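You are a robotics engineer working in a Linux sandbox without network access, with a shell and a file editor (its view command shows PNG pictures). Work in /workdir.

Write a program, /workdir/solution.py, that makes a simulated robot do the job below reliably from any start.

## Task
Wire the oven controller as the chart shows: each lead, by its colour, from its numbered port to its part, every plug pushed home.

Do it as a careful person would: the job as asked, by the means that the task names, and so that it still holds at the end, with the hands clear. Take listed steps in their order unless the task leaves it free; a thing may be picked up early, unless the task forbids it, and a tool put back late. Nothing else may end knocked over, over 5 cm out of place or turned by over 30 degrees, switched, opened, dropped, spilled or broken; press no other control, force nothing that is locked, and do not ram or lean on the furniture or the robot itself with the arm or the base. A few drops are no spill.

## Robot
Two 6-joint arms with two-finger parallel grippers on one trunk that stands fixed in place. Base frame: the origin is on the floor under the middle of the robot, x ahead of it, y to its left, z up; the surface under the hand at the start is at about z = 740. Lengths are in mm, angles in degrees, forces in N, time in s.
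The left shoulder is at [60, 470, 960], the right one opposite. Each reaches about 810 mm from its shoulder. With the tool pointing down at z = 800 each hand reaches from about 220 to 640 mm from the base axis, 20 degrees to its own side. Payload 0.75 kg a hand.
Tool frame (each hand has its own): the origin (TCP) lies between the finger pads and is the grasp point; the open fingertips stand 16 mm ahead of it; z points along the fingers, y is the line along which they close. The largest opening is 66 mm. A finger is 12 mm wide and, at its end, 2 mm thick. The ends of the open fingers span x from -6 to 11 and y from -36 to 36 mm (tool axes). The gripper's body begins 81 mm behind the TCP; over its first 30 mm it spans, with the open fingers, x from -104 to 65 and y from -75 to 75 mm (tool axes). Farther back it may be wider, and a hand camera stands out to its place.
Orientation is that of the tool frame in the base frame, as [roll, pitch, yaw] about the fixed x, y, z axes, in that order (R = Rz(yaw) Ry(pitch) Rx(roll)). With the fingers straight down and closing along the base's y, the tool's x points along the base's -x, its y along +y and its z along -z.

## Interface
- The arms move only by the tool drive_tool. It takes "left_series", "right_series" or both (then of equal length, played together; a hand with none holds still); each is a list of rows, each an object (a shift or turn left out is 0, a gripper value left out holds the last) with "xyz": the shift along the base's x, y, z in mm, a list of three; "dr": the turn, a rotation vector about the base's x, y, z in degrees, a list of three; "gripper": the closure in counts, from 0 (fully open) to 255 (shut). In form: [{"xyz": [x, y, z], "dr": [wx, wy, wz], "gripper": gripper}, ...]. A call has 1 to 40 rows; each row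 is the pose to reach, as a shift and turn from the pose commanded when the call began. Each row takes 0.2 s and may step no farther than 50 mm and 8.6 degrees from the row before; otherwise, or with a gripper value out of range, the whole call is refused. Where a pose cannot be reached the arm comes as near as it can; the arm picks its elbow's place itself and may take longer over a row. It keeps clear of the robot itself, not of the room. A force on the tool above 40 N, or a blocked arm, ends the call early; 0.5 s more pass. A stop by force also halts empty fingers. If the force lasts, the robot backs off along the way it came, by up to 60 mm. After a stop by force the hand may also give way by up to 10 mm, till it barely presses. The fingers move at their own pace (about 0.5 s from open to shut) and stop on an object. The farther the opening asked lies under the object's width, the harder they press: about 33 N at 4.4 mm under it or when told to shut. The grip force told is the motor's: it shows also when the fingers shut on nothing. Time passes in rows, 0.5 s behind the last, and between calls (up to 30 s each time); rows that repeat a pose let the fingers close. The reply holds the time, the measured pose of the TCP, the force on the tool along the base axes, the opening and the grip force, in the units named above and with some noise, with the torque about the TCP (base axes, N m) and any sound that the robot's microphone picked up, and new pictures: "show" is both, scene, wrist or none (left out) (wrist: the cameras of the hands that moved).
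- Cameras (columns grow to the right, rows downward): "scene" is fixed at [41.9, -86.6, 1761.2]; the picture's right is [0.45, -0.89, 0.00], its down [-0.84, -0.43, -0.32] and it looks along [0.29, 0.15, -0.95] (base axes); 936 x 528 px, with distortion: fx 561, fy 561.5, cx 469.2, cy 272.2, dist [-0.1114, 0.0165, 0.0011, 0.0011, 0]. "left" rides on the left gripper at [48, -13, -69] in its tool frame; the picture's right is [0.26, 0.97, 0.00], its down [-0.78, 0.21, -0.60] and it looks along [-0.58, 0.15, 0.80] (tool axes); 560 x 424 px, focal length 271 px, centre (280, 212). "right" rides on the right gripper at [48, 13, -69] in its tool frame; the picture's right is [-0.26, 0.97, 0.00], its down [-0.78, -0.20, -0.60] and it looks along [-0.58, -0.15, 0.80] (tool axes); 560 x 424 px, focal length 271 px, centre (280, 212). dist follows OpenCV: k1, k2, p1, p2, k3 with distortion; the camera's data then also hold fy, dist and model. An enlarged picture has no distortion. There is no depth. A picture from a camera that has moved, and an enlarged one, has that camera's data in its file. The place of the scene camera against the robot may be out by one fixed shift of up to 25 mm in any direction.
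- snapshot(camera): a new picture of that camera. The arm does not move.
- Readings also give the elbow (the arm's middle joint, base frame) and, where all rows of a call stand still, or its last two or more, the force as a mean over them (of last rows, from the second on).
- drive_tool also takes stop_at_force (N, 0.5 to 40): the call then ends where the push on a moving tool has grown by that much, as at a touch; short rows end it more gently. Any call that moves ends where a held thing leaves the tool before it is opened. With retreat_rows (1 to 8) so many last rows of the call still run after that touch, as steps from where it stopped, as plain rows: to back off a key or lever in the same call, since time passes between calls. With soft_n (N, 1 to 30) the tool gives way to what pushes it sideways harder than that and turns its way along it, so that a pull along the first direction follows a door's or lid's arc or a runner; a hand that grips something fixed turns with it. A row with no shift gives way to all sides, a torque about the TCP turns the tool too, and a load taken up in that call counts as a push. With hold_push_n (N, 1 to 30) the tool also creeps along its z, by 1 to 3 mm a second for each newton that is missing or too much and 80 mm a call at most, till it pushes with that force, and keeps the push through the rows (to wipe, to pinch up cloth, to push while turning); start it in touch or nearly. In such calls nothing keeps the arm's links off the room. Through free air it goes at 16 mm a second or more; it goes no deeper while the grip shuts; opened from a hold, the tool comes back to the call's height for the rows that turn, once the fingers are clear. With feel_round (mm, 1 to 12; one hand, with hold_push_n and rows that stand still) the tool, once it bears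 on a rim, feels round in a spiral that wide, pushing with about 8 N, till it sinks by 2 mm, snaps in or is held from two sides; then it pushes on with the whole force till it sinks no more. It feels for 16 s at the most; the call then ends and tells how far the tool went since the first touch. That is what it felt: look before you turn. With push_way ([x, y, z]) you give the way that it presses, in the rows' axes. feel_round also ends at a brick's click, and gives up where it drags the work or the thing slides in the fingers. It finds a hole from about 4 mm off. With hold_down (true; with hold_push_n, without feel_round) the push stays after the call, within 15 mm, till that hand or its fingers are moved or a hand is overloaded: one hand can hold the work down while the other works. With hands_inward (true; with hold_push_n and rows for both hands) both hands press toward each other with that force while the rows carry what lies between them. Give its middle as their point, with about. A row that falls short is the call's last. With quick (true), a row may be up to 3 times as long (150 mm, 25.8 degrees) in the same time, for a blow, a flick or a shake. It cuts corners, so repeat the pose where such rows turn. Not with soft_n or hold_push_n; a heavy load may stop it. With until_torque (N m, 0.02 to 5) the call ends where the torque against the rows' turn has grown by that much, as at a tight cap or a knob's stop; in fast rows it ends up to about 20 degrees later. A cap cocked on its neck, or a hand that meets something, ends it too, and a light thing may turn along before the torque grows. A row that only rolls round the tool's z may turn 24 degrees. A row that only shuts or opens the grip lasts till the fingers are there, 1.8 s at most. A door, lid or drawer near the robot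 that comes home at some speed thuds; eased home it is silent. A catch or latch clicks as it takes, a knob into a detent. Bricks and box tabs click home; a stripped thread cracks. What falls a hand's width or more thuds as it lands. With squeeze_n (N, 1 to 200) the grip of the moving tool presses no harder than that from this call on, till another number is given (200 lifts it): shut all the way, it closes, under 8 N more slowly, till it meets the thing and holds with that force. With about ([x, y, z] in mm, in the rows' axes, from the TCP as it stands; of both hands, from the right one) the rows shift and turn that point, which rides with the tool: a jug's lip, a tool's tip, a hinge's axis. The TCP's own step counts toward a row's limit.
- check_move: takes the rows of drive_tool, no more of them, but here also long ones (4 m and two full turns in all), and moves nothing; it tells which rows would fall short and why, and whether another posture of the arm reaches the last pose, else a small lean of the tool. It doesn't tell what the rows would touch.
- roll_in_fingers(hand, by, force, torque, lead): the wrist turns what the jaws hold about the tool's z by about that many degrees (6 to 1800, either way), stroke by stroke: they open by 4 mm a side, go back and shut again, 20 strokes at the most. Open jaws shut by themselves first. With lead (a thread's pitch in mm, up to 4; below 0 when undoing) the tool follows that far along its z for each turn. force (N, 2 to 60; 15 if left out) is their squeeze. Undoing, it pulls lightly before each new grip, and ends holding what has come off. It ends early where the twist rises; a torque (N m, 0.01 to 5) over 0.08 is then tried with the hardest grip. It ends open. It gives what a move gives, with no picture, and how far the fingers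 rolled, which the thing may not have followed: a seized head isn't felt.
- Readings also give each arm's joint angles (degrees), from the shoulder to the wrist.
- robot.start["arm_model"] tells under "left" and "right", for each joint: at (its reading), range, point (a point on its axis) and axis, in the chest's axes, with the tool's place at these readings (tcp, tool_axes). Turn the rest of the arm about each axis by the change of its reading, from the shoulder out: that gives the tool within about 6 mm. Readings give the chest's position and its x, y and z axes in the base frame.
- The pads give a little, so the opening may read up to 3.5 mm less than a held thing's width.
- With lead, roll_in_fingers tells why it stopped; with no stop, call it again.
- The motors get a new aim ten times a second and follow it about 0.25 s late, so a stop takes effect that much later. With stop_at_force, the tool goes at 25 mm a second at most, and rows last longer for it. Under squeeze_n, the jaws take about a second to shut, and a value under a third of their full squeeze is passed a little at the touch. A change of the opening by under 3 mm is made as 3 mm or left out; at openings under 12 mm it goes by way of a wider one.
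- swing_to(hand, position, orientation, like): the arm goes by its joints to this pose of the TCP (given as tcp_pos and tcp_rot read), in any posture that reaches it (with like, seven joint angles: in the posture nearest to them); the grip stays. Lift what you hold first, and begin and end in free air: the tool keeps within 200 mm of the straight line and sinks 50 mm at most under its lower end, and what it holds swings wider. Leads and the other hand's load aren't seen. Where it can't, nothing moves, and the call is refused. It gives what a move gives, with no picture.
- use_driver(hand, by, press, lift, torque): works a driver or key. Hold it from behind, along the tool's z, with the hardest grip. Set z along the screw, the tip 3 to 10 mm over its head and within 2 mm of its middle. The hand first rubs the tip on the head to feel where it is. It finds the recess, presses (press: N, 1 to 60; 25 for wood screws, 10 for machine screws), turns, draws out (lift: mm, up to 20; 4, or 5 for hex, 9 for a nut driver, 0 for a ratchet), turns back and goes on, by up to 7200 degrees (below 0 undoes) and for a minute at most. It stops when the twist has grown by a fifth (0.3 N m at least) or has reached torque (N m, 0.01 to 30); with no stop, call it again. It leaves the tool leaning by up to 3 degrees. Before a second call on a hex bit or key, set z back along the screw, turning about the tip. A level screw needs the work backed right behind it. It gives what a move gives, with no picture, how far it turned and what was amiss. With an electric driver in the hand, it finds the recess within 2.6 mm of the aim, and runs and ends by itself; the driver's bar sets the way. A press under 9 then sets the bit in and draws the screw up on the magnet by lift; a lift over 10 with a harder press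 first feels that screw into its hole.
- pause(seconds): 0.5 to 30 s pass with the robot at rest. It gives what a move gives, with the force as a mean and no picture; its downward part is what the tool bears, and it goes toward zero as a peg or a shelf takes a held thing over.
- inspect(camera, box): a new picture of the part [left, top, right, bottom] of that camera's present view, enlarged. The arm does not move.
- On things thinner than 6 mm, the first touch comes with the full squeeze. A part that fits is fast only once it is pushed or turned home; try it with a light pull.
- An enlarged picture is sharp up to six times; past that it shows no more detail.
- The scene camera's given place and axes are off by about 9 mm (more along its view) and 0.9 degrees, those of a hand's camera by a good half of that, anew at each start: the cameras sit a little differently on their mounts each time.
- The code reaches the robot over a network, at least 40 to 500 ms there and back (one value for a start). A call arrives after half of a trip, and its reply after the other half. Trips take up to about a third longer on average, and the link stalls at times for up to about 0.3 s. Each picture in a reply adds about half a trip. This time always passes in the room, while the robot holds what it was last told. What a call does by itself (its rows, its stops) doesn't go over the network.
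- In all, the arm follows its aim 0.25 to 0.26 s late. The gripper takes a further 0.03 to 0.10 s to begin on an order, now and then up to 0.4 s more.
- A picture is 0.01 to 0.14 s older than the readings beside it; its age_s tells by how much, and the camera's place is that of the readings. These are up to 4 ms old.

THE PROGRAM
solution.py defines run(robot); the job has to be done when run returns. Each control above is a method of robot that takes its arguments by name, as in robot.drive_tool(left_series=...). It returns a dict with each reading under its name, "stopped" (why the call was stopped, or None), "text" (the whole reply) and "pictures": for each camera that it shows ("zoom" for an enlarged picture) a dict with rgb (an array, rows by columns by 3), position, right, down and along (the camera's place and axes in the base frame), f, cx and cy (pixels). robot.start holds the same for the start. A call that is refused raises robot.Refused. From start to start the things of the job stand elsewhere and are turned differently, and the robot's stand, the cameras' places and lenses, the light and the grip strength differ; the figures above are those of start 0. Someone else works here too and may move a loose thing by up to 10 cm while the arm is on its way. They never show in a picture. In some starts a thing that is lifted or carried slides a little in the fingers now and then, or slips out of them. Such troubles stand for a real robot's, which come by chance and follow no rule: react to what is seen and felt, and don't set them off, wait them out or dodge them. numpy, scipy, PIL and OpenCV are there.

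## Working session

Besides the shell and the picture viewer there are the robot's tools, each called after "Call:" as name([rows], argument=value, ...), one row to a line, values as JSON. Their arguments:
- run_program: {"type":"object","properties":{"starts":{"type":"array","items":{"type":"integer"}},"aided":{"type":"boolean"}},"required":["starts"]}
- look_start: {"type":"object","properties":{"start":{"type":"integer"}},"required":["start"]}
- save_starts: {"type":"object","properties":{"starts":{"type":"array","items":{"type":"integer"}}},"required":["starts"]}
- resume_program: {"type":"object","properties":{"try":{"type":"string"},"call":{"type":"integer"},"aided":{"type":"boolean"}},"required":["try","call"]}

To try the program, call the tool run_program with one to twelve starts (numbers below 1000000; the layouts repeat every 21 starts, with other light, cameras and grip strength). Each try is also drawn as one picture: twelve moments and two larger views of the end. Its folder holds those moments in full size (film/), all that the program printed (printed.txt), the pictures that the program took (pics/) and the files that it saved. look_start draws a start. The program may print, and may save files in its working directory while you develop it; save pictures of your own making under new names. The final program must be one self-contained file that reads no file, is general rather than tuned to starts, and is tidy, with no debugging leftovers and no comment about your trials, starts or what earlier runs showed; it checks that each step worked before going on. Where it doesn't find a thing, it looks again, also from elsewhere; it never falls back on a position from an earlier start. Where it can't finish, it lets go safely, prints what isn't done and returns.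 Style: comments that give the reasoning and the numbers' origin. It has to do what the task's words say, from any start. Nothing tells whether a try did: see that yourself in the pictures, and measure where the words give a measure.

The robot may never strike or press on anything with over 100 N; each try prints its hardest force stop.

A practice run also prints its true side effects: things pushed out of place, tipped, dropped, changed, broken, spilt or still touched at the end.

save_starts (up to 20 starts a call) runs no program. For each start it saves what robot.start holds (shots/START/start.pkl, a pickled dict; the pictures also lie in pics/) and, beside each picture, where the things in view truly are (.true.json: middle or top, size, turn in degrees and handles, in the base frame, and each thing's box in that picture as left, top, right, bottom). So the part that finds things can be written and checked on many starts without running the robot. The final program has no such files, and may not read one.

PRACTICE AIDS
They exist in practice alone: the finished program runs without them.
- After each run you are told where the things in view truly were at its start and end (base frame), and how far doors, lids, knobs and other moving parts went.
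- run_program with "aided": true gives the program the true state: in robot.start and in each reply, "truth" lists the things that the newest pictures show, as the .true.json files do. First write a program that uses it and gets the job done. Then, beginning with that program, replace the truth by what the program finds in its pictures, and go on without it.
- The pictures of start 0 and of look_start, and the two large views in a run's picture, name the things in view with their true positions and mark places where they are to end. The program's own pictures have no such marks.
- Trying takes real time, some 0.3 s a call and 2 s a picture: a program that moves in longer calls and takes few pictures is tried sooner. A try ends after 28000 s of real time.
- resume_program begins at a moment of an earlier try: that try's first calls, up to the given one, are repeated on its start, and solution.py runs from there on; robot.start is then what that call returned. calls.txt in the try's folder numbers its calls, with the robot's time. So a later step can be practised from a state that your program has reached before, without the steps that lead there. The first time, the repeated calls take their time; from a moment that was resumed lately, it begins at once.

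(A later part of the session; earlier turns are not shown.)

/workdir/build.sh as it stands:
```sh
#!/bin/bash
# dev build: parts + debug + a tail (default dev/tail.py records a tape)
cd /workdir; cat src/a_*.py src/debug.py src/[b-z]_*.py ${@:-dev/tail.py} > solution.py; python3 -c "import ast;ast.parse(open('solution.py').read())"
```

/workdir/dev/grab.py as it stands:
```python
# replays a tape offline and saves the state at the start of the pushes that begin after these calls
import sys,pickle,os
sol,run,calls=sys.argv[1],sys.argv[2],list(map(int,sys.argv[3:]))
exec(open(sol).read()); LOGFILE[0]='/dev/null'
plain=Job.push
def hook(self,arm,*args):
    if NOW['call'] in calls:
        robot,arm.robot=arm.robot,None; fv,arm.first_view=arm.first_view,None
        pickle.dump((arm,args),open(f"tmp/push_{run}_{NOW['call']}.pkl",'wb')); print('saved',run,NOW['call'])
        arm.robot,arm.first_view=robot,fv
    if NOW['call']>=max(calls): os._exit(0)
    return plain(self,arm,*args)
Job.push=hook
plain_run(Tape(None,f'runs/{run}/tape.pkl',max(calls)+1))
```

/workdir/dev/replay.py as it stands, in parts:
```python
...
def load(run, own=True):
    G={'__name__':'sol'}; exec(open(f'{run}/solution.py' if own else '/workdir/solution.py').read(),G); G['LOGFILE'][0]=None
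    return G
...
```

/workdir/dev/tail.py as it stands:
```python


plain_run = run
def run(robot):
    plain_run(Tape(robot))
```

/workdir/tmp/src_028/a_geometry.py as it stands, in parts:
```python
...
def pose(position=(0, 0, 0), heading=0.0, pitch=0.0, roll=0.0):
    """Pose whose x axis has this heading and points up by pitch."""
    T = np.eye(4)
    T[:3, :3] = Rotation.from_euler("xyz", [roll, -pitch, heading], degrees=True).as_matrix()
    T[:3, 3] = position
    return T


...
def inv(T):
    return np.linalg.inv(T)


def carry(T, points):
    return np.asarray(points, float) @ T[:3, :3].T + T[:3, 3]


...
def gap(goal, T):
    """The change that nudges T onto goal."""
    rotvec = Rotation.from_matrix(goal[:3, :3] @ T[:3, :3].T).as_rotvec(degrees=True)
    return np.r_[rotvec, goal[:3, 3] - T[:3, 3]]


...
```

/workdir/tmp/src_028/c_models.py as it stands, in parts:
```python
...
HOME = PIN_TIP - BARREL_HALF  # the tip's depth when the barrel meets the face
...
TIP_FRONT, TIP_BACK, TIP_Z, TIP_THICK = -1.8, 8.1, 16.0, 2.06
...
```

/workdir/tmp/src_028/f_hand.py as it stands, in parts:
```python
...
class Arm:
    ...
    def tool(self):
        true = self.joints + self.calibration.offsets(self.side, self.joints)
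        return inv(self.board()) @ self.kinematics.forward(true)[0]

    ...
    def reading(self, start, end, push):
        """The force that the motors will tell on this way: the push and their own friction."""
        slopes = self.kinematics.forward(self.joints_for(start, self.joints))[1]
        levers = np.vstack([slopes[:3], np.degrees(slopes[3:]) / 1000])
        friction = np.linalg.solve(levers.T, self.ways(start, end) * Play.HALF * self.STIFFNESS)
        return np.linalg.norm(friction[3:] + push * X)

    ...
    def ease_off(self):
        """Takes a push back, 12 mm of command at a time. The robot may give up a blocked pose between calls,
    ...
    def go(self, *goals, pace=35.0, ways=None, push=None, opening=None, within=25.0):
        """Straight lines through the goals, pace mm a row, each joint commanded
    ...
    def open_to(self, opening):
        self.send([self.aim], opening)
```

```bash
cd /workdir && cat src/g_plan.py; ls runs/028_start129 | head -30; df -h /workdir | tail -1
```

```text
# ---------------------------------------------------------------- planning

OPEN_TO_PICK, OPEN_TO_LET_GO = 28.0, 22.0  # mm; 7 and 4 mm of air beside the barrel
TABLE_FRONT, TABLE_ENDS = -290, (-670, 600)  # x and y in the board's frame
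# The hand's x, z and lean in a hoist. The lead is 490 mm long from the fingers on, and the more the hand
# leans, the straighter it hangs. Being stiff, it hangs 50 mm behind the fingers. Drawing back while
# paying out lays the far plug over so that it points forward.
RISING = ((-130, 220, 20), (-130, 380, 45), (-130, 550, 70))
CROSSING = (-90, 560, 70)
PAYING_OUT = ((-55, 490, 65), (-170, 410, 50), (-250, 280, 25), (-220, 130, 10))


class Table:
    """What the hand cameras last saw lying in front of the board."""

    def __init__(self):
        self.plugs = []  # the newest first
        self.last_y = {}  # colour: where to begin looking for a plug that has gone missing
        self.colours = {colour: np.zeros(TopView.SHAPE, np.float32) for colour in COLOURS}
        self.fresh = {colour: np.zeros(TopView.SHAPE, np.float32) for colour in COLOURS}  # seen since that lead moved

    def note(self, top):
        found = top.plugs()

        def gone(old):
            return (any(new.colour == old.colour and apart(old.pose, new.pose) < 15 for new in found)
                    or top.shows(old.pose) and top.plug_score(old.colour, flat(old.pose))[0] < 0.6)
        for old in filter(gone, self.plugs):
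            self.forget(old)
        self.plugs = found + self.plugs
        for colour, shares in top.colours.items():
            self.colours[colour][top.seen] = shares[top.seen]
            self.fresh[colour][top.seen] = 1

    def stir(self, colour):
        """This lead is being moved, so where its cord was tells nothing any more."""
        self.colours[colour][:] = self.fresh[colour][:] = 0

    def known(self, colour, spot):
        """Whether this spot has been seen since any of the other leads moved."""
        corners = list(product((-15, 15), repeat=2))
        return all(TopView.at(seen, flat(spot), corners).min() > 0.5
                   for other, seen in self.fresh.items() if other != colour)

    def others(self, plug):
        return [other for other in self.plugs if apart(other.pose, plug.pose) > BARREL_RADIUS]

    def forget(self, plug):
        self.plugs = self.others(plug)
        self.last_y[plug.colour] = plug.pose[1, 3]

    def beside(self, plug, place):
        """How far to either side of place, which is on this plug, the axis of another one passes."""
        axis = spaced(SLEEVE_END * X, PIN_TIP * X, 12)
        points = [point for other in self.others(plug) for point in carry(inv(place) @ other.pose, axis)]
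        return min((abs(y) for x, y, _ in points if abs(x) < 10), default=np.inf)

    def clutter(self, colour, places, xs, ys):
        """The part of this patch of a plug's frame that other leads cover, for each place."""
        others = np.max([shares for other, shares in self.colours.items() if other != colour], axis=0)
        return TopView.at(others, places, [(x, y) for x in xs for y in ys]).mean(1)


def threat(places, socket, other):
    """0 to 1 for plugs lying at these places: how much the cord from socket to other
    is in the way. It runs like a Bezier arch, 130 mm deep over a span of 320 and 165
    over 225, and hangs in the air for the first 100 mm, where it would come between the fingers."""
    t, span = np.linspace(-0.05, 0.5, 12), SOCKETS[other] - SOCKETS[socket]
    x = SLEEVE_END - BARREL_HALF - 4 * (250 - 0.38 * abs(span)) * t * (1 - t)
    y = SOCKETS[socket] + span * t * t * (3 - 2 * t)
    away = np.hypot(places[..., :1] - x, places[..., 1:2] - y) / (18 + 20 * t)
    return (np.interp(t, (0.2, 0.35), (1, 0.5)) * np.exp(-0.5 * away ** 2)).max(-1)


# A move goes to the socket, or else to the spot. One that hoists the whole lead has a landing, the y for its other plug.
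Move = namedtuple("Move", "cost plug arm grip socket spot landing", defaults=[None])
Bay = namedtuple("Bay", "side edge")  # the table from side * y = edge outward; side 1 is the left


class End:
    """The places where one end of a lead can be, the present one first: what it costs to
    put it there and to take it from there in each way, and to leave it there for good."""

    def __init__(self, places, putting, taking, leaving, seated):
        self.places, self.leaving, self.seated = np.array(places), np.array(leaving), np.array(seated)
        self.putting, self.taking = np.float32(putting), np.float32(taking)


class Planner:
    """Chooses the next move. Neither arm reaches far past the middle and a cord is short, so
    a lead walks to its sockets plug by plug, and changes hands on the table. Costs are in
    units of strain."""

    # The hand's lean, and its heading against the plug's. Leaning lifts the hand's body over the boxes.
    GRIPS = [*product((0, 8, 15, 20, 25, 30), [0]), *product((0, 15), (180, -180))]
    LAY_ROLLS = (0, -10, 10, -20, 20)
    MOVE = 2.5  # the cost of any move
    # Spots keep 58 mm from the table's edges, and so far from the face that the hand clears the boxes.
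    XS, YS = range(TABLE_FRONT + 58, -111, 20), range(TABLE_ENDS[0] + 58, TABLE_ENDS[1] - 58, 24)

    def __init__(self, arms, table, chart, wired):
        self.table, self.chart, self.wired = table, chart, wired
        self.failures = Counter()  # for each lead, arm and grip
        self.used = []  # the colour and the spot of each plug that was laid down
        self.hoists = Counter()  # for each lead
        self.farthest = {}  # for each lead and side: how far out both its plugs have been since its last hoist
        self.spots = np.array([pose((x, y, BARREL_RADIUS), heading)
                               for x, y, heading in product(self.XS, self.YS, (0, -25, 25, -55, 55))])
        self.ways = [(arm, grip) for arm in arms for grip in self.GRIPS]
        self.laying = self.winding(self.spots) + [self.lay_costs(arm, self.spots, self.hold(grip)).min(0)
                                                  for arm, grip in self.ways]
        self.picking = {side: self.pick_costs(side) for side in (-1, 1)}
        self.hanging = {arm: np.array([max(arm.strain(arm.aloft(y, *stage)) for stage in (CROSSING, PAYING_OUT[0]))
                                       for y in self.YS]) for arm in arms}

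    # ------------------------------------------------------------ what the arms can do

    @staticmethod
    def hold(grip, along=-2.0):
        return grip_on_plug(grip[0], along, grip[1])

    def winding(self, plugs):
        """For each way, infinite for the plugs that it holds only after a whole turn of the wrist.
        Carrying a plug from one side of that limit to the other would twist a loop into its cord."""
        turned = [heading_of(plugs) + grip[1] - arm.facing(plugs[..., :3, 3])[1] for arm, grip in self.ways]
        return np.where(np.abs(turned) > 180, np.inf, 0)

    def lay_costs(self, arm, spots, hold):
        """For each roll about the plug's axis, which lets an arm reach farther sideways."""
        return np.array([arm.strain(spots @ pose(roll=roll) @ hold) + (roll / 28) ** 2 for roll in self.LAY_ROLLS])

    def pick_costs(self, side):
        """For each way and spot. The cord is stiff enough to swing a plug that is
        let go by up to 60 degrees, towards pointing away from its partner."""
        costs = np.array([self.winding(plugs) + [arm.strain(plugs @ self.hold(grip)) for arm, grip in self.ways]
                          for plugs in (self.spots @ pose(heading=side * swing) for swing in (5, 30, 55))])
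        return np.minimum(costs, costs.min(0) + 2 * self.MOVE).mean(0)

    def room(self, tool, opening):
        """A cost for the hand coming within 10 mm of the board or its plugs."""
        free = clearance(tool, hand_points(opening), self.wired)
        return np.inf if free < 2 else (max(0, 10 - free) / 6) ** 2

    def lift(self, arm, plug, hold):
        """The cost of picking up with this hold on the plug, and the best roll. A roll
        takes the wrist off straight, but one fingertip then slides on the table."""
        options = [(np.inf, 0)]
        for roll in (0, -12, 12):
            tool = plug @ pose(roll=roll) @ hold
            cost = arm.strain(np.array([tool, shifted(tool, 45 * Z)])).max() + (roll / 12) ** 2
            if cost < min(options)[0]:
                options.append((cost + self.room(tool, OPEN_TO_PICK), roll))
        return min(options)

    def lifting(self, plug, begun=None):
        """The cost of picking this plug up in each way. One that has failed before is
        dearer; near ties go to the arm that has begun to move this plug."""
        ready = begun.arm if begun and apart(begun.plug.pose, plug.pose) < 25 else None
        return self.winding(plug.pose) + [self.lift(arm, plug.pose, self.hold(grip))[0] - (arm is ready)
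                                          + self.failures[plug.colour, arm.side, grip] for arm, grip in self.ways]

    def entry(self, arm, socket, hold):
        """The cost of plugging in with this hold on the plug, and the best roll."""
        options = [(np.inf, 0)]
        for roll in range(-35, 36, 7):
            before, home = (in_line(socket, depth, roll) @ hold for depth in (-25, HOME))
            cost = 2.5 * (arm.strain(np.array([before, home])).max() + (roll / 28) ** 2)
            if cost < min(options)[0]:
                options.append((cost + self.room(home, OPEN_TO_LET_GO), roll))
        return min(options)

    # ------------------------------------------------------------ which lead is next

    def free_sockets(self, colour):
        return sorted((socket for socket in self.chart[colour] if socket not in self.wired), key=SOCKETS.get)

    def loose(self, colour):
        """The lead's loose plugs as far as they are known, from right to left like its free sockets."""
        newest = [plug for plug in self.table.plugs if plug.colour == colour][:len(self.free_sockets(colour))]
        return sorted(newest, key=lambda plug: plug.pose[1, 3])

    def all_found(self, colour):
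        return len(self.loose(colour)) == len(self.free_sockets(colour))

    def hooked(self, colour, side):
        """Whether this lead has come back from this side since it was hoisted. Then
        it hangs on another, and pulling it away again would only tighten the tangle."""
        out = min(side * plug.pose[1, 3] for plug in self.loose(colour))
        key = colour, side, self.hoists[colour]
        self.farthest[key] = max(out, self.farthest.get(key, out))
        return out < self.farthest[key] - 40

    def stuck(self, colour, side):
        """Whether it is no use trying any longer to get this lead out to this side."""
        moves = sum(lead == colour for lead, _ in self.used)
        return self.hooked(colour, side) and self.hoists[colour] >= 3 or moves >= 9

    def staging(self, order):
        """A loose plug that gets under a wired cord links with it when it is lifted. So each
        lead has to wait clear of the stretch of table that those before it will use.
        Gives the effort for this order, and a bay for each lead that has to make way."""
        ys = {colour: np.array([plug.pose[1, 3] for plug in self.loose(colour)]) for colour in order}
        effort, bays, edges = 0, {}, {1: -np.inf, -1: -np.inf}
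        for rank, colour in enumerate(order):
            effort += 10 * rank * (len(ys[colour]) == 1)  # what is begun is finished first
            side = 1 if ys[colour].mean() > ys[order[0]].mean() else -1
            out, stuck = np.sort(side * ys[colour]), self.stuck(colour, side)
            effort += 10 * sum(side * ys[earlier].mean() > out.mean() for earlier in order[:rank])  # nor does any pass another
            if out[0] < edges[side] - 20:  # plugs do not stay quite where they are laid
                if not stuck:
                    bays[colour] = Bay(side, edges[side])
                parked = np.maximum(out, edges[side] + 52 * np.arange(len(out)))
                effort += (4 if stuck else 1) * np.sum((parked > out + 20) + (parked - out) / 200)
                effort += max(0, parked[-1] - max(side * y for y in self.YS)) / 20
                edges[side] = parked[-1] + 52
            for side in edges:
                edges[side] = max(edges[side], *side * ys[colour], *(side * SOCKETS[name] + 50 for name in self.chart[colour]))
        return effort, bays

    def next_lead(self, colours):
        """Of these, the lead to move next, and its bay if it only makes way. The outermost goes first."""
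        order = min(permutations(colours), key=lambda order: self.staging(order)[0])
        bays = self.staging(order)[1]
        log('order', order, bays, [(c, s) for c in colours for s in (1, -1) if self.hooked(c, s)])
        return bays.popitem() if bays else (order[0], None)

    # ------------------------------------------------------------ the moves of one lead

    def untidiness(self, colour, hoisted=False):
        """For each spot: cords under the plug or the fingers, other plugs near, a cord left askew or hanging
        off the table. A spot that this lead has used before gets dearer, so that no plan goes round in circles."""
        places = flat(self.spots)
        cost = 8 * self.table.clutter(colour, places, np.arange(-24, 44, 4), np.arange(-12, 13, 4))
        cost += 8 * self.table.clutter(colour, places, np.arange(-12, 13, 3), np.arange(-21, 22, 3))
        for sockets in self.chart.values():
            if all(socket in self.wired for socket in sockets):
                cost += 3 * np.maximum(*(threat(places, *ends) for ends in permutations(sockets)))
        along = np.array([[x, 0, 0, 1] for x in (-40, -10, 15, 40)], float).T
        for other in (plug for plug in self.table.plugs if not (hoisted and plug.colour == colour)):
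            offsets = (self.spots @ along)[..., None] - (other.pose @ along)[:, None]
            cost += (np.maximum(0, 45 - np.linalg.norm(offsets, axis=1).min((1, 2))) / 10) ** 2
        for lead, spot in self.used:
            cost += (lead == colour) * np.exp(-((places - flat(spot))[:, :2] ** 2).sum(1) / 30 ** 2)
        return cost + (places[:, 2] / 60) ** 2 + (np.maximum(0, -195 - places[:, 0]) / 50) ** 2

    def end(self, colour, socket, side, untidy, bay):
        """The End of a lead that belongs in this socket."""
        never = np.full(len(self.ways), np.inf)
        if socket in self.wired:
            return End([in_line(socket)], np.c_[never], np.c_[never], [0], [True])
        plug = self.loose(colour)[self.free_sockets(colour).index(socket)]
        goal = [SOCKETS[name] for name in self.chart[colour]] if bay is None else bay.side * (bay.edge + np.r_[0, 60])
        (_, y, heading), ys = flat(self.spots).T, [plug.pose[1, 3], *goal]
        keep = ((min(ys) - 70 < y) & (y < max(ys) + 70) & (side * heading > -40)
                & (untidy + self.laying.min(0) < 8))
        places = np.array([plug.pose, in_line(socket), *self.spots[keep]])
        # A lean of 25 degrees clears the boxes best and still lets the camera see the socket.
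        entering = [np.inf if grip[1] or bay else self.entry(arm, socket, self.hold(grip))[0] + ((grip[0] - 25) / 20) ** 2
                    for arm, grip in self.ways]
        seated = np.arange(len(places)) == 1
        leaving = np.where(seated, 0, np.inf)
        if bay:  # at its edge, and so far forward that the cord stays on the table
            x, y, _ = flat(places).T
            past = bay.side * y - bay.edge
            leaving = np.maximum(past / 100, -past / 2) + np.maximum(0, max(self.XS) - x) / 50
        return End(places, self.MOVE + np.c_[never, entering, (self.laying + untidy)[:, keep]],
                   np.c_[self.lifting(plug), never, self.picking[side][:, keep]], leaving, seated)

    @staticmethod
    def cord_costs(mover, partner, side, sockets):
        """For mover arriving at each place while partner is at each of its own. The cord needs some of
        its length for its bends: past 340 mm it tugs at a seated partner, or drags a loose one along.
        Near the table's edge, where the cord hangs over, it does so sooner and could pull the plug off.
        Swapping the ends over would twist a loop into the cord, so mover keeps to its side."""
        tails = [(end.places @ np.r_[SLEEVE_END, 0, 0, 1])[:, :2] for end in (mover, partner)]
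        offset = tails[0][:, None] - tails[1]
        length = np.linalg.norm(offset, axis=2)
        tug = np.where(length > 345, np.inf, (np.maximum(0, length - 300) / 45) ** 2)
        slack = np.interp(partner.places[:, 0, 3] - TABLE_FRONT, (20, 110), (240, 320))
        cost = np.where(partner.seated, tug, (np.maximum(0, length - slack) / 25) ** 2)
        cost += np.clip((45 - side * offset[..., 1]) / 15, 0, 3.5) ** 2
        cost[mover.seated] += 3 * threat(flat(partner.places), *sockets)
        cost[:, partner.seated] += 3 * threat(flat(mover.places), *sockets[::-1])[:, None]
        cost[np.ix_(mover.seated, partner.seated)] = 0
        return np.float32(cost)

    def walk(self, colour, bay, begun):
        """The first move of the lead's cheapest way into its sockets, or into the bay, plug by
        plug. It is found backward from the goal, over all pairs of places of the two ends."""
        sockets, untidy = sorted(self.chart[colour], key=SOCKETS.get), self.untidiness(colour)
        right, left = (self.end(colour, socket, side, untidy, bay) for socket, side in zip(sockets, (-1, 1)))
        to_go = np.float32(right.leaving[:, None] + left.leaving)
        ends = [(right, sockets[0], to_go, self.cord_costs(right, left, -1, sockets)),
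                (left, sockets[1], to_go.T, self.cord_costs(left, right, 1, sockets[::-1]))]
        for end, _, rest, cord in ends * 5:
            arriving = rest + cord
            for putting, taking in zip(end.putting, end.taking):
                np.minimum(rest, taking[:, None] + (putting[:, None] + arriving).min(0), out=rest)
        moves = []
        for plug, (end, socket, rest, cord) in zip(self.loose(colour), (e for e in ends if e[1] not in self.wired)):
            costs = self.lifting(plug, begun)[:, None] + end.putting + (rest + cord)[:, 0]
            way, place = np.unravel_index(costs.argmin(), costs.shape)
            goal = (socket, None) if end.seated[place] else (None, end.places[place])
            moves.append(Move(costs.min(), plug, *self.ways[way], *goal))
        return min(moves, key=lambda move: move.cost)

    def hoist(self, colour, bay, begun):
        """The best move that lifts the whole lead by one plug and lays it out anew in the front row of
        spots, in the bay or towards its sockets. The plugs come to lie 120 mm apart, the far one within 35 mm of its aim."""
        x, ys, heading = flat(self.spots).T
        row = (x == max(self.XS)) & (heading == 0)
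        ys = ys[row]
        if bay:
            off = np.maximum((bay.side * ys - bay.edge) / 100, (bay.edge - bay.side * ys) / 20)
        else:
            off = np.abs(ys - np.mean([SOCKETS[socket] for socket in self.chart[colour]])) / 200
        untidy, scatter = self.untidiness(colour, True)[row], np.exp(-((ys[:, None] - ys) / 35) ** 2)
        # Past the last spot, where the table ends, is worse than on top of another plug.
        landing = off + 12 + scatter @ (np.minimum(untidy, 8) - 12) / scatter.sum(1).max()
        laying = (self.laying[:, row] + untidy + off)[..., None] + landing + ((np.abs(ys[:, None] - ys) - 120) / 15) ** 2
        laying += np.array([self.hanging[arm] for arm, _ in self.ways])[:, None]
        moves = []
        for plug in self.loose(colour):
            # Held back to front, the cord would hang down ahead of the hand, over the board.
            rising = [np.inf if grip[1] else arm.strain(arm.aloft(plug.pose[1, 3], *RISING[-1])) for arm, grip in self.ways]
            costs = (self.lifting(plug, begun) + rising)[:, None, None] + laying + np.abs(ys - plug.pose[1, 3]) / 300
            way, held, far = np.unravel_index(costs.argmin(), costs.shape)
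            moves.append(Move(costs.min(), plug, *self.ways[way], None, self.spots[row][held], ys[far]))
        return min(moves, key=lambda move: move.cost)

    def next_move(self, colour, bay=None, begun=None):
        """The leads lie through one another, so each is hoisted first, and again if it gets hooked.
        A hoist also fetches a plug that is out of reach or out of sight."""
        plans = [self.walk] * self.all_found(colour) + [self.hoist] * (len(self.free_sockets(colour)) == 2)
        if not self.hoists[colour] or bay and self.hooked(colour, bay.side):
            plans.reverse()
        for plan in plans:
            move = plan(colour, bay, begun)
            if np.isfinite(move.cost):
                return move
        for plug in self.loose(colour):
            self.table.forget(plug)  # it may have been seen wrongly
        raise Trouble(f"no hand can get at the {colour} plugs")

    def refuge(self, move):
        """A clear spot near where this move's plug lay."""
        away = np.linalg.norm((self.spots - move.plug.pose)[:, :3, 3], axis=1)
        laying = self.laying[self.ways.index((move.arm, move.grip))]
        return self.spots[np.argmin(laying + self.untidiness(move.plug.colour) + away / 25)]
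calls.txt
cords.pkl
film
film.png
log.txt
pics
printed.txt
solution.py
tape00.pkl
tape01.pkl
tape02.pkl
tape03.pkl
tape04.pkl
tape05.pkl
views.pkl
/dev/vda        252G   11G   71G  14% /
```

```bash
cd /workdir && grep -n "PUSH\|swing\|seat\|PULL" runs/028_start129/log.txt | sed -n '1,400p' | awk -F'[][ ]' '{ if ($2>=480 && $2<=620) print }' | cut -c1-140 | head -120
(cd /workdir; timeout 560 python3 dev/grab.py tmp/sol_028.py 028_start129 488 516 593 867 2>&1 | tail -5) &
(cd /workdir; timeout 560 python3 dev/grab.py tmp/sol_028.py 028_start133 453 477 595 947 2>&1 | tail -5) ; wait; ls tmp/push_*
```

```text
1264:[488 700s] swing (0.25, 0) 22.48
1273:[492 705s] PUSH 0.0 [ 1.56 -0.17 -0.52] 0 None [-11.  -16.    2.9]
1276:[493 706s] PUSH 0.1 [4.4  0.39 0.09] 0 None [-10.6 -14.3   2.7]
1279:[494 707s] PUSH 0.29 [6.72 0.26 0.29] 0 None [-10.9 -14.4   3.6]
1282:[495 708s] PUSH 1.1 [9.44 0.43 0.38] 0 None [-10.8 -12.1   3.7]
1285:[496 710s] PUSH 1.44 [10.15  0.61  0.18] 0 None [-14.5 -14.7   6.2]
1288:[497 711s] PUSH 4.2 [11.44  0.18  0.27] 0 None [-4.9  2.4  4.4]
1291:[498 712s] PUSH 6.24 [13.91 -0.26  0.26] 0 None [-5.8  2.3  2.6]
1294:[499 713s] PUSH 6.88 [17.16  0.02  0.17] 0 None [-7.7  0.3  6.1]
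1297:[500 714s] PUSH 6.58 [18.09  0.32 -0.05] 0 None [-10.1   1.2   7.8]
1300:[501 715s] PUSH 9.06 [18.27  0.54 -0.25] 0 None [-9.4  5.9  9. ]
1303:[502 716s] PUSH 12.45 [18.36  0.65 -0.25] 0 None [-20.3  -5.1   9. ]
1306:[503 717s] PUSH 15.94 [18.45  0.73 -0.25] 0 None [-24.5  -4.4   7.4]
1309:[504 718s] PUSH 19.43 [19.73  0.8  -0.35] 0 None [-19.1   4.    6.2]
1312:[505 719s] PUSH 21.5 [19.83  0.9  -0.35] 0 None [-26.5  -0.7   7. ]
1315:[506 720s] PUSH 24.97 [20.03  1.01 -0.35] 0 None [-30.4  -5.6   5.4]
1318:[507 721s] PUSH 28.34 [20.42  1.24 -0.34] 0 None [-33.3  -2.9   6.4]
1321:[508 722s] PUSH 31.47 [20.72  1.36 -0.34] 0 None [-36.4  -7.1   6. ]
1324:[509 724s] PUSH 34.71 [20.35  0.75 -0.24] 0 None [-5.1 -8.4  1.8]
1336:[513 729s] seat port 4 9.84
1343:[516 734s] swing (0.25, 0) 21.96
1353:[521 740s] PUSH 0.0 [15.9  -0.8  -3.51] 0 None [-10.2  -9.9   5.1]
1356:[522 741s] PUSH 4.79 [17.98 -0.5  -3.3 ] 0 None [-10.   -4.8   4.4]
1359:[523 742s] PUSH 7.09 [18.17 -0.29 -3.6 ] 0 None [-18.6 -10.    5.7]
1362:[524 743s] PUSH 11.67 [18.55  0.63 -3.8 ] 0 None [-23.8 -10.    5.5]
1365:[525 744s] PUSH 16.01 [18.61  0.8  -3.92] 0 None [-19.4   2.3   7.4]
1368:[526 746s] PUSH 20.73 [18.02  0.78 -4.02] 0 None [-3.7 -5.2 -0.8]
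1381:[530 751s] seat port 4 10.2
1388:[533 756s] swing (0.25, 0) 21.96
1398:[538 762s] PUSH 0.0 [17.43  0.54 -2.02] 0 None [-4.4 -0.7  5.9]
1401:[539 763s] PUSH 6.27 [17.9   0.75 -2.33] 0 None [-15.2  -4.7  10.1]
1404:[540 764s] PUSH 14.1 [18.27  1.15 -2.24] 0 None [-17.4   1.9   8.1]
1407:[541 765s] PUSH 22.05 [18.56  1.58 -2.53] 0 None [-28.4  -1.2   9.7]
1410:[542 766s] PUSH 30.11 [18.86  1.5  -2.93] 0 None [-35.7  -4.3   9.8]
1413:[543 767s] PUSH 38.15 [17.59  0.87 -3.63] 0 None [-6.9 -7.8  1.8]
1426:[547 772s] seat port 4 10.09
1433:[550 778s] swing (0.25, 0) 21.96
1443:[555 783s] PUSH 0.0 [17.75  1.34 -0.82] 0 None [-7.5 -1.3 10.9]
1446:[556 784s] PUSH 11.25 [18.2   1.76 -1.04] 0 None [-19.2  -1.7  12.3]
1449:[557 785s] PUSH 22.7 [18.58  2.51 -1.83] 0 None [-33.6  -5.4  13.7]
1452:[558 787s] PUSH 34.24 [17.48  2.86 -1.72] 0 None [-4.8 -5.4  1.2]
1465:[562 792s] seat port 4 9.88
1475:[567 799s] PULL 0 16.07 12.8 [18.7 19.4 -5.6]
1478:[568 800s] PULL 4 6.05 12.8 [11.2 10.4 -3.9]
1539:[593 837s] swing (-0.25, 0) 22.22
1548:[597 842s] PUSH 0.0 [-0.26  0.03 -0.82] 0 None [-11.7  16.5   4.5]
1551:[598 843s] PUSH 1.17 [ 3.77  0.54 -0.32] 0 None [-11.5  16.4   4.2]
1554:[599 844s] PUSH 0 [ 7.42 -0.13  0.2 ] 0 None [-13.7  17.5   3.4]
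1557:[600 845s] PUSH 0 [10.61 -0.16  0.18] 0 None [-15.   20.1   4.5]
1560:[601 846s] PUSH 0 [11.83 -0.05  0.12] 0 None [-1.7 -2.1  6.5]
1563:[602 847s] PUSH 2.14 [12.58 -0.32 -0.21] 0 None [-5.5  1.7  8.7]
1566:[603 848s] PUSH 4.84 [13.06 -0.56 -0.72] 0 None [-7.7  0.5  7.6]
1569:[604 849s] PUSH 7.86 [16.24  0.14 -0.8 ] 0 None [-6.4  0.6  4.4]
1572:[605 850s] PUSH 7.65 [18.56 -0.21 -1.12] 0 None [-6.3 -5.5  7.7]
1575:[606 851s] PUSH 8.47 [18.9  -0.42 -1.45] 0 None [-10.   -3.1  11.3]
1578:[607 852s] PUSH 11.65 [18.94 -0.39 -1.5 ] 0 None [-21.8   8.8  10.6]
1581:[608 854s] PUSH 15.21 [18.95 -0.39 -1.49] 0 None [-24.3   6.2   9.3]
1584:[609 855s] PUSH 18.8 [18.93 -0.18 -1.51] 0 None [-24.5   4.    9.4]
1587:[610 856s] PUSH 22.43 [19.12 -0.32 -1.6 ] 0 None [-24.2  -0.4  10. ]
1590:[611 857s] PUSH 25.79 [19.22 -0.32 -1.6 ] 0 None [-25.5  -3.   10. ]
1593:[612 858s] PUSH 29.27 [19.32 -0.44 -1.6 ] 0 None [-33.9   5.3  10.1]
1596:[613 859s] PUSH 32.76 [22.31 -0.3  -1.1 ] 0 None [-31.    0.7   5.3]
1599:[614 860s] PUSH 32.77 [23.45 -0.66 -1.55] 0 None [  7.3 -11.5   2.4]
1610:[618 866s] seat port 4 9.06
    plain_run(Tape(None,f'runs/{run}/tape.pkl',max(calls)+1))
              ~~~~^^^^^^^^^^^^^^^^^^^^^^^^^^^^^^^^^^^^^^^^^^
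  File "<string>", line 127, in __init__
  File "<string>", line 134, in call
TapeEnd: end
    plain_run(Tape(None,f'runs/{run}/tape.pkl',max(calls)+1))
              ~~~~^^^^^^^^^^^^^^^^^^^^^^^^^^^^^^^^^^^^^^^^^^
  File "<string>", line 127, in __init__
  File "<string>", line 134, in call
TapeEnd: endls: cannot access 'tmp/push_*': No such file or directory
```

```bash
cd /workdir && sed -i 's/^sol,run,calls=/sol,RUN,CALLS=/; s/{run}/{RUN}/g; s/ in calls/ in CALLS/; s/max(calls)/max(CALLS)/g; s/,run,NOW/,RUN,NOW/' dev/grab.py && cat dev/grab.py
(cd /workdir; timeout 570 python3 dev/grab.py tmp/sol_028.py 028_start129 488 516 593 867 2>&1 | tail -5) &
(cd /workdir; timeout 570 python3 dev/grab.py tmp/sol_028.py 028_start133 453 477 595 947 2>&1 | tail -5) ; wait; ls tmp/push_*
```

```text
# replays a tape offline and saves the state at the start of the pushes that begin after these calls
import sys,pickle,os
sol,RUN,CALLS=sys.argv[1],sys.argv[2],list(map(int,sys.argv[3:]))
exec(open(sol).read()); LOGFILE[0]='/dev/null'
plain=Job.push
def hook(self,arm,*args):
    if NOW['call'] in CALLS:
        robot,arm.robot=arm.robot,None; fv,arm.first_view=arm.first_view,None
        pickle.dump((arm,args),open(f"tmp/push_{RUN}_{NOW['call']}.pkl",'wb')); print('saved',RUN,NOW['call'])
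        arm.robot,arm.first_view=robot,fv
    if NOW['call']>=max(CALLS): os._exit(0)
    return plain(self,arm,*args)
Job.push=hook
plain_run(Tape(None,f'runs/{RUN}/tape.pkl',max(CALLS)+1))
tmp/push_028_start129_488.pkl
tmp/push_028_start129_516.pkl
tmp/push_028_start129_593.pkl
tmp/push_028_start129_867.pkl
tmp/push_028_start133_453.pkl
tmp/push_028_start133_477.pkl
tmp/push_028_start133_595.pkl
tmp/push_028_start133_947.pkl
```

```bash
cd /workdir && cat > dev/x_stuck.py <<'EOF'


def push3(self, arm, socket, mouth, hold, touch, step=3.0, opening=None):
    pads = carry(hold, ((TIP_FRONT + TIP_BACK) / 2, 0, TIP_Z - 4))[0] * X
    def depth():
        return carry(inv(mouth) @ arm.tool() @ inv(hold), pads)[0] - pads[0]
    def tool_at(deep, swing, twist=0):
        roll, pitch = np.multiply(swing, max(0, deep - 13))
        return mouth @ pose(deep * X + pads, pitch=pitch, roll=roll + twist) @ pose(-pads) @ hold
    swing = min(product((0, -0.25, 0.25, -0.5, 0.5), (0, 0.2, 0.42)), key=lambda swing: (
        arm.reading(tool_at(20, swing), tool_at(HOME, swing), 20) + 4 * abs(swing[0]) + 12 * swing[1]))
    turn_way = min((-1, 1), key=lambda s: arm.reading(tool_at(20, swing), tool_at(21, swing, 3 * s), 20))
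    print('swing', swing, turn_way, [arm.reading(tool_at(20, swing), tool_at(21, swing, 3 * s), 20).round() for s in (-1, 1)], arm.joints.round())
    def go_to(deep, force=None, twist=0, stuck=False):
        ways = arm.ways(tool_at(deep, swing, twist), tool_at(deep + 10 if deep > 13 else deep - 10, swing, twist + 10 * turn_way * stuck))
        return arm.go(tool_at(deep, swing, twist), ways=ways if deep > 13 else -ways, push=force)
    for short in (11, 6, 2):
        go_to(touch - short)
    if opening:
        arm.open_to(opening)
    force, twist, stuck = 0.0, 0, False
    for _ in range(30):
        before, q = depth(), arm.joints
        reply = go_to(before + step, force, twist, stuck)
        dev = gap(arm.tool(), tool_at(depth(), swing, twist))
        if depth() > 15: print(round(force), round(depth(), 1), dev[[0, 1, 2, 4, 5]].round(1), reply.get('heard') or '', arm.force.round(), twist, (arm.joints - q).round(1), reply['stopped'] and 'STOP' or '')
        if "snap" in (reply.get("heard") or ""):
            break
        if reply["stopped"] or depth() > HOME + 4 or force > 36 or depth() < min(5, before + 1) and force > 7:
            break
        force = max(0, force + 1.2 * (before + step - depth()))
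        stuck = depth() > 15 and depth() < before + 1.5
        if stuck: twist += TWIST * turn_way
    if not reply["stopped"]:
        arm.ease_off()

TWIST = 1.5
def run(robot):
    import glob, sys
    class U(pickle.Unpickler):
        def find_class(self, m, n):
            return globals()[n] if m == '__main__' else super().find_class(m, n)
    best = []
    for f in glob.glob('/workdir/tmp/push_*.pkl'):
        arm, args = U(open(f, 'rb')).load()
        best.append((np.linalg.norm(arm.told[:3, 3] - robot.start[arm.side + '_tcp_pos']), f))
    d, f = min(best); print(f, round(d, 2))
    arm, args = U(open(f, 'rb')).load()
    arm.robot = robot
    push3(None, arm, *args)
EOF
./build.sh dev/x_stuck.py; ls runs | tail -5
```

```text
028_start145
029_start128
029_start129
029_start133
029_start138
```

Call:
resume_program(try="028_start129", call=488)

```text
start 129: the program ran to its end; ended at 724 s after 21 calls; force stops 1, the hardest at 40 N; side effects: octl yellow lead b is still touched; picture: runs/030_start129/film.png
truly, at the start (base frame, mm): red lead middle [323.0, 383.0, 743.0]; red plug middle [453.0, 390.0, 747.0], turned -98.0 degrees; red plug middle [446.0, 339.0, 747.0], turned -98.0 degrees; white lead middle [321.0, 132.0, 743.0]; white plug middle [423.0, 207.0, 747.0], turned -62.0 degrees; white plug middle [452.0, 171.0, 747.0], turned -67.0 degrees; blue lead middle [281.0, 3.0, 743.0]; blue plug middle [407.0, -4.0, 747.0], turned -106.0 degrees; blue plug middle [402.0, -57.0, 747.0], turned -106.0 degrees; yellow lead middle [323.0, -122.0, 743.0]; yellow plug middle [454.0, -144.0, 747.0], turned -111.0 degrees; yellow plug middle [435.0, -192.0, 747.0], turned -111.0 degrees; green lead middle [306.0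, -307.0, 743.0]; green plug middle [436.0, -307.0, 747.0], turned -102.0 degrees; green plug middle [426.0, -358.0, 747.0], turned -102.0 degrees
truly, at the end (base frame, mm): red lead middle [323.0, 383.0, 743.0]; red plug middle [453.0, 390.0, 747.0], turned -98.0 degrees; red plug middle [446.0, 338.0, 747.0], turned -98.0 degrees; white lead middle [210.0, 296.0, 740.0]; white plug middle [390.0, 296.0, 747.0], turned -91.0 degrees; white plug middle [276.0, 273.0, 747.0], turned -77.0 degrees; blue lead middle [378.0, -36.0, 756.0]; blue plug middle [491.0, 100.0, 780.0], turned -90.0 degrees; blue plug middle [491.0, -175.0, 780.0], turned -90.0 degrees; yellow lead middle [365.0, 95.0, 756.0]; yellow plug middle [491.0, 205.0, 780.0], turned -90.0 degrees; yellow plug middle [486.0, -20.0, 780.0], turned -90.0 degrees; green plug middle [362.0, -449.0, 747.0], turned -75.0 degrees; wiring chart middle [767.0, 79.0, 873.0], turned -81.0 degrees
/workdir/tmp/push_028_start129_488.pkl 0.17
swing (0.25, 0) 1 [np.float64(50.0), np.float64(29.0)] [ 57.  45.  79. -35.  39.  85.]
7 17.2 [-0.3 -0.1  0.4  0.1  0.2]  [-7.  2.  5.] 0 [-0.3  0.1 -0.   0.  -0.7  0. ] 
7 18.3 [ 0.1 -0.2  0.1  0.6 -0. ]  [-10.   3.   8.] 0 [-0.1  0.   0.1 -0.1 -0.6  0.7] 
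9 18.5 [ 0.5  0.1 -0.2  1.1 -0.3]  [-4. 12. -3.] 1.5 [-0.4 -0.5  1.2  0.6 -2.2  0.6] 
12 18.5 [ 0.7  0.3 -0.2  0.9 -0.2]  [-6. 14. -3.] 3.0 [-0.4 -0.6  1.5  0.1 -2.3  0.7] 
16 19.1 [ 0.3  0.3 -0.1  1.1 -0.5]  [-13.  12.  -2.] 4.5 [-0.3 -0.3  0.9  0.1 -1.8  0.3] 
19 19.3 [ 0.6  0.1 -0.2  1.2 -0.6]  [-12.  15.  -1.] 6.0 [-0.3 -0.6  1.6 -0.9 -2.6  1.8] 
22 19.4 [ 0.7 -0.1  0.   1.  -0.5]  [-15.  13.  -2.] 7.5 [-0.4 -0.6  1.5 -0.5 -2.4  1. ] 
26 19.5 [ 0.3  0.  -0.   1.2 -0.5]  [-16.  15.  -4.] 9.0 [-0.3 -0.3  0.8  0.  -1.5  0.6] 
29 20.7 [-0.1  0.   0.   1.5 -0.8]  [-20.  13.  -2.] 10.5 [-0.4 -0.2  0.8 -0.2 -1.8  0.7] 
31 22.0 [-0.1 -0.2 -0.   1.7 -1.3]  [-20.  14.  -3.] 12.0 [-0.4 -0.3  1.2 -1.3 -2.6  2. ] 
33 28.3 [-1.6 -0.2 -0.2  0.6  0.5]  [-5. -9.  1.] 13.5 [-1.  -0.1  0.2  1.3 -1.8 -1.1] STOP
```

Call:
resume_program(try="028_start129", call=516)

```text
start 129: the program ran to its end; ended at 749 s after 12 calls; force stops 1, the hardest at 40 N; side effects: octl yellow lead b is still touched; picture: runs/031_start129/film.png
truly, at the start (base frame, mm): red lead middle [323.0, 383.0, 743.0]; red plug middle [453.0, 390.0, 747.0], turned -98.0 degrees; red plug middle [446.0, 339.0, 747.0], turned -98.0 degrees; white lead middle [321.0, 132.0, 743.0]; white plug middle [423.0, 207.0, 747.0], turned -62.0 degrees; white plug middle [452.0, 171.0, 747.0], turned -67.0 degrees; blue lead middle [281.0, 3.0, 743.0]; blue plug middle [407.0, -4.0, 747.0], turned -106.0 degrees; blue plug middle [402.0, -57.0, 747.0], turned -106.0 degrees; yellow lead middle [323.0, -122.0, 743.0]; yellow plug middle [454.0, -144.0, 747.0], turned -111.0 degrees; yellow plug middle [435.0, -192.0, 747.0], turned -111.0 degrees; green lead middle [306.0, -307.0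, 743.0]; green plug middle [436.0, -307.0, 747.0], turned -102.0 degrees; green plug middle [426.0, -358.0, 747.0], turned -102.0 degrees
truly, at the end (base frame, mm): red lead middle [323.0, 383.0, 743.0]; red plug middle [453.0, 390.0, 747.0], turned -98.0 degrees; red plug middle [446.0, 338.0, 747.0], turned -98.0 degrees; white lead middle [210.0, 296.0, 740.0]; white plug middle [390.0, 296.0, 747.0], turned -91.0 degrees; white plug middle [276.0, 273.0, 747.0], turned -77.0 degrees; blue lead middle [378.0, -36.0, 756.0]; blue plug middle [491.0, 100.0, 780.0], turned -90.0 degrees; blue plug middle [491.0, -175.0, 780.0], turned -90.0 degrees; yellow lead middle [367.0, 94.0, 756.0]; yellow plug middle [491.0, 205.0, 780.0], turned -90.0 degrees; yellow plug middle [490.0, -20.0, 780.0], turned -91.0 degrees; green plug middle [362.0, -449.0, 747.0], turned -75.0 degrees; wiring chart middle [767.0, 79.0, 873.0], turned -81.0 degrees
/workdir/tmp/push_028_start129_516.pkl 0.24
swing (0.25, 0) 1 [np.float64(52.0), np.float64(30.0)] [ 52.  48.  69. -12.  48.  63.]
0 17.3 [ 0.5  0.2  0.2 -0.4 -3. ]  [-2. -2.  4.] 0 [-0.1  0.2 -0.1  0.4 -0.5 -0.4] 
4 18.2 [ 0.6  0.4  0.3  0.4 -4.4]  [ 4. 11. -5.] 1.5 [-0.5 -0.4  1.4  1.5 -2.4 -0.9] 
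7 18.3 [ 0.6  0.3  0.3  1.  -4.5]  [ 2. 16. -2.] 3.0 [-0.3 -0.6  1.5  1.  -2.2 -0.4] 
12 18.5 [ 0.7  0.2  0.3  1.4 -4.2]  [-4. 14. -2.] 4.5 [-0.3 -0.7  1.6  1.1 -2.3 -0.6] 
17 18.7 [ 0.7  0.2 -0.1  1.6 -4.2]  [-8. 16. -3.] 6.0 [-0.3 -0.5  1.3  1.2 -2.  -0.3] 
21 18.6 [ 0.4  0.4 -0.   2.2 -4.3]  [-13.  14.  -1.] 7.5 [-0.3 -0.3  0.8  1.4 -1.4 -1. ] 
26 18.7 [ 0.6  0.   0.2  2.7 -4.4]  [-16.  14.  -2.] 9.0 [-0.3 -0.6  1.7  1.4 -2.7 -1.2] 
31 27.0 [-1.3 -0.9  0.6  2.1 -3. ] snap [-8. -8.  0.] 10.5 [-1.  -0.1  0.5  1.7 -2.4 -2.5] STOP
```

Call:
resume_program(try="028_start133", call=453)

```text
start 133: the program ran to its end; ended at 642 s after 21 calls; force stops 1, the hardest at 42 N; side effects: octl red lead a is still touched; picture: runs/032_start133/film.png
truly, at the start (base frame, mm): red lead middle [317.0, 230.0, 743.0]; red plug middle [413.0, 319.0, 747.0], turned -58.0 degrees; red plug middle [440.0, 275.0, 747.0], turned -58.0 degrees; white lead middle [299.0, 86.0, 744.0]; white plug middle [402.0, 170.0, 747.0], turned -62.0 degrees; white plug middle [426.0, 124.0, 747.0], turned -61.0 degrees; blue lead middle [264.0, 104.0, 744.0]; blue plug middle [390.0, 57.0, 747.0], turned -121.0 degrees; blue plug middle [357.0, 19.0, 747.0], turned -121.0 degrees; yellow lead middle [322.0, -140.0, 743.0]; yellow plug middle [451.0, -169.0, 747.0], turned -114.0 degrees; yellow plug middle [430.0, -216.0, 747.0], turned -114.0 degrees; green lead middle [293.0, -333.0, 743.0]; green plug middle [414.0, -285.0, 747.0], turned -80.0 degrees; green plug middle [423.0, -336.0, 747.0], turned -80.0 degrees
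truly, at the end (base frame, mm): red lead middle [316.0, 2.0, 750.0]; red plug middle [485.0, 20.0, 780.0], turned -89.0 degrees; white lead middle [261.0, 419.0, 744.0]; white plug middle [393.0, 363.0, 747.0], turned 83.0 degrees; blue lead middle [379.0, -37.0, 758.0]; blue plug middle [491.0, -175.0, 780.0], turned 90.0 degrees; blue plug middle [491.0, 100.0, 780.0], turned 90.0 degrees; yellow lead middle [251.0, -478.0, 744.0]; yellow plug middle [364.0, -407.0, 747.0], turned -71.0 degrees; yellow plug middle [394.0, -497.0, 747.0], turned -90.0 degrees; green lead middle [262.0, -565.0, 743.0]; green plug middle [389.0, -544.0, 747.0], turned -90.0 degrees; green plug middle [390.0, -594.0, 747.0], turned -90.0 degrees; wiring chart middle [815.0, 152.0, 873.0], turned -88.0 degrees
/workdir/tmp/push_028_start133_453.pkl 0.14
swing (-0.25, 0) -1 [np.float64(30.0), np.float64(49.0)] [ 59.  45.  79. -37.  37.  85.]
6 15.2 [-0.2  0.1  0.3  0.7  0.1]  [-7.  0.  2.] 0 [-0.3  0.   0.  -0.2 -0.5  0.1] 
6 17.2 [-0.1 -0.1  0.4  0.4 -0.1]  [-8.  1.  6.] 0 [-0.2  0.1 -0.  -0.1 -0.5  0.2] 
7 18.7 [-0.2 -0.1  0.5  0.  -0.2]  [-11.   1.  10.] 0 [-0.2  0.   0.   0.  -0.5  0.2] 
9 18.9 [-0.2 -0.1  0.2  0.1 -0.4]  [-12.  -4.   8.] 0 [-0.1 -0.   0.1  0.1 -0.2 -0.4] 
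12 19.3 [-0.2  0.1  0.3  0.8 -0.5]  [ -8. -12.   0.] -1.5 [-0.5 -0.6  1.4  0.3 -2.2  0.6] 
15 19.7 [-0.1  0.1  0.5  0.8 -0.7]  [-15.  -7.   2.] -3.0 [-0.3 -0.5  1.2 -0.1 -1.9  1. ] 
18 20.5 [ 0.2  0.3  0.5  0.7 -0.8]  [-18.  -7.   2.] -4.5 [-0.4 -0.4  1.   0.2 -1.8  0.4] 
21 22.4 [ 0.2  0.2  0.4  0.7 -1.3]  [-17. -12.   0.] -6.0 [-0.6 -0.4  1.4 -0.1 -2.8  0.7] 
22 22.8 [-0.1  0.2  0.6  0.5 -1.3]  [-30.   4.  12.] -6.0 [-0.1 -0.   0.1 -0.1 -0.4  0.5] 
26 23.3 [ 0.  -0.1  0.4  0.7 -1.4]  [-21. -10.   2.] -7.5 [-0.3 -0.5  1.4 -0.8 -2.3  1.2] 
29 23.4 [ 0.2 -0.2  0.4  0.7 -1.6]  [-23. -11.   2.] -9.0 [-0.3 -0.4  1.2 -0.6 -2.   1.1] 
32 27.8 [ 1.4 -0.1  0.4 -0.4 -0.5]  [ 4. -6. -2.] -10.5 [-0.7  0.1 -0.   1.  -1.5 -0.7] STOP
```

Call:
resume_program(try="028_start133", call=477)

```text
start 133: the program ran to its end; ended at 661 s after 12 calls; force stops 2, the hardest at 55 N; side effects: octl red lead a is still touched; picture: runs/033_start133/film.png
truly, at the start (base frame, mm): red lead middle [317.0, 230.0, 743.0]; red plug middle [413.0, 319.0, 747.0], turned -58.0 degrees; red plug middle [440.0, 275.0, 747.0], turned -58.0 degrees; white lead middle [299.0, 86.0, 744.0]; white plug middle [402.0, 170.0, 747.0], turned -62.0 degrees; white plug middle [426.0, 124.0, 747.0], turned -61.0 degrees; blue lead middle [264.0, 104.0, 744.0]; blue plug middle [390.0, 57.0, 747.0], turned -121.0 degrees; blue plug middle [357.0, 19.0, 747.0], turned -121.0 degrees; yellow lead middle [322.0, -140.0, 743.0]; yellow plug middle [451.0, -169.0, 747.0], turned -114.0 degrees; yellow plug middle [430.0, -216.0, 747.0], turned -114.0 degrees; green lead middle [293.0, -333.0, 743.0]; green plug middle [414.0, -285.0, 747.0], turned -80.0 degrees; green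 plug middle [423.0, -336.0, 747.0], turned -80.0 degrees
truly, at the end (base frame, mm): red lead middle [313.0, 2.0, 750.0]; red plug middle [480.0, 20.0, 779.0], turned -89.0 degrees; white lead middle [261.0, 419.0, 744.0]; white plug middle [393.0, 363.0, 747.0], turned 83.0 degrees; blue lead middle [379.0, -37.0, 759.0]; blue plug middle [491.0, -175.0, 780.0], turned 90.0 degrees; blue plug middle [491.0, 100.0, 780.0], turned 90.0 degrees; yellow lead middle [251.0, -478.0, 744.0]; yellow plug middle [364.0, -407.0, 747.0], turned -71.0 degrees; yellow plug middle [394.0, -497.0, 747.0], turned -90.0 degrees; green lead middle [262.0, -565.0, 743.0]; green plug middle [389.0, -544.0, 747.0], turned -90.0 degrees; green plug middle [390.0, -594.0, 747.0], turned -90.0 degrees; wiring chart middle [815.0, 152.0, 873.0], turned -88.0 degrees
/workdir/tmp/push_028_start133_477.pkl 0.41
swing (-0.25, 0) -1 [np.float64(31.0), np.float64(51.0)] [ 55.  48.  69. -15.  46.  63.]
0 17.0 [-0.8  0.5  0.1 -0.  -0.2]  [-12.  12.   5.] 0 [-0.4  0.2 -0.   1.3 -0.2 -1.1] 
5 17.7 [-0.6  0.5  0.1 -0.7 -1.6]  [  0. -12.   1.] -1.5 [-0.4 -0.3  1.2  0.9 -2.  -0.4] 
9 17.9 [-0.4  0.5  0.1 -0.7 -1.8]  [ -4. -10.   1.] -3.0 [-0.3 -0.6  1.5  0.8 -2.2 -0.4] 
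13 18.2 [-0.5  0.5  0.2 -0.3 -2.1]  [ -9. -10.   1.] -4.5 [-0.4 -0.7  1.7  1.2 -2.4 -0.6] 
17 18.5 [-0.3  0.4  0.1 -0.2 -2.3]  [-15.  -8.   3.] -6.0 [-0.3 -0.5  1.4  1.1 -2.1 -0.8] 
22 18.6 [-0.1  0.6  0.2 -0.2 -2.6]  [-20.  -7.   4.] -7.5 [-0.4 -0.4  1.1  1.4 -1.7 -0.8] 
27 18.7 [ 0.3  0.2 -0.1 -0.1 -2.7]  [-24.  -6.   6.] -9.0 [-0.2 -0.5  1.4  0.7 -2.  -0.7] 
31 17.9 [ 0.2  0.9 -0.6 -1.9 -2.4]  [-0.  0.  3.] -10.5 [-0.4 -0.1  0.4  3.  -0.9 -2.8] STOP
```

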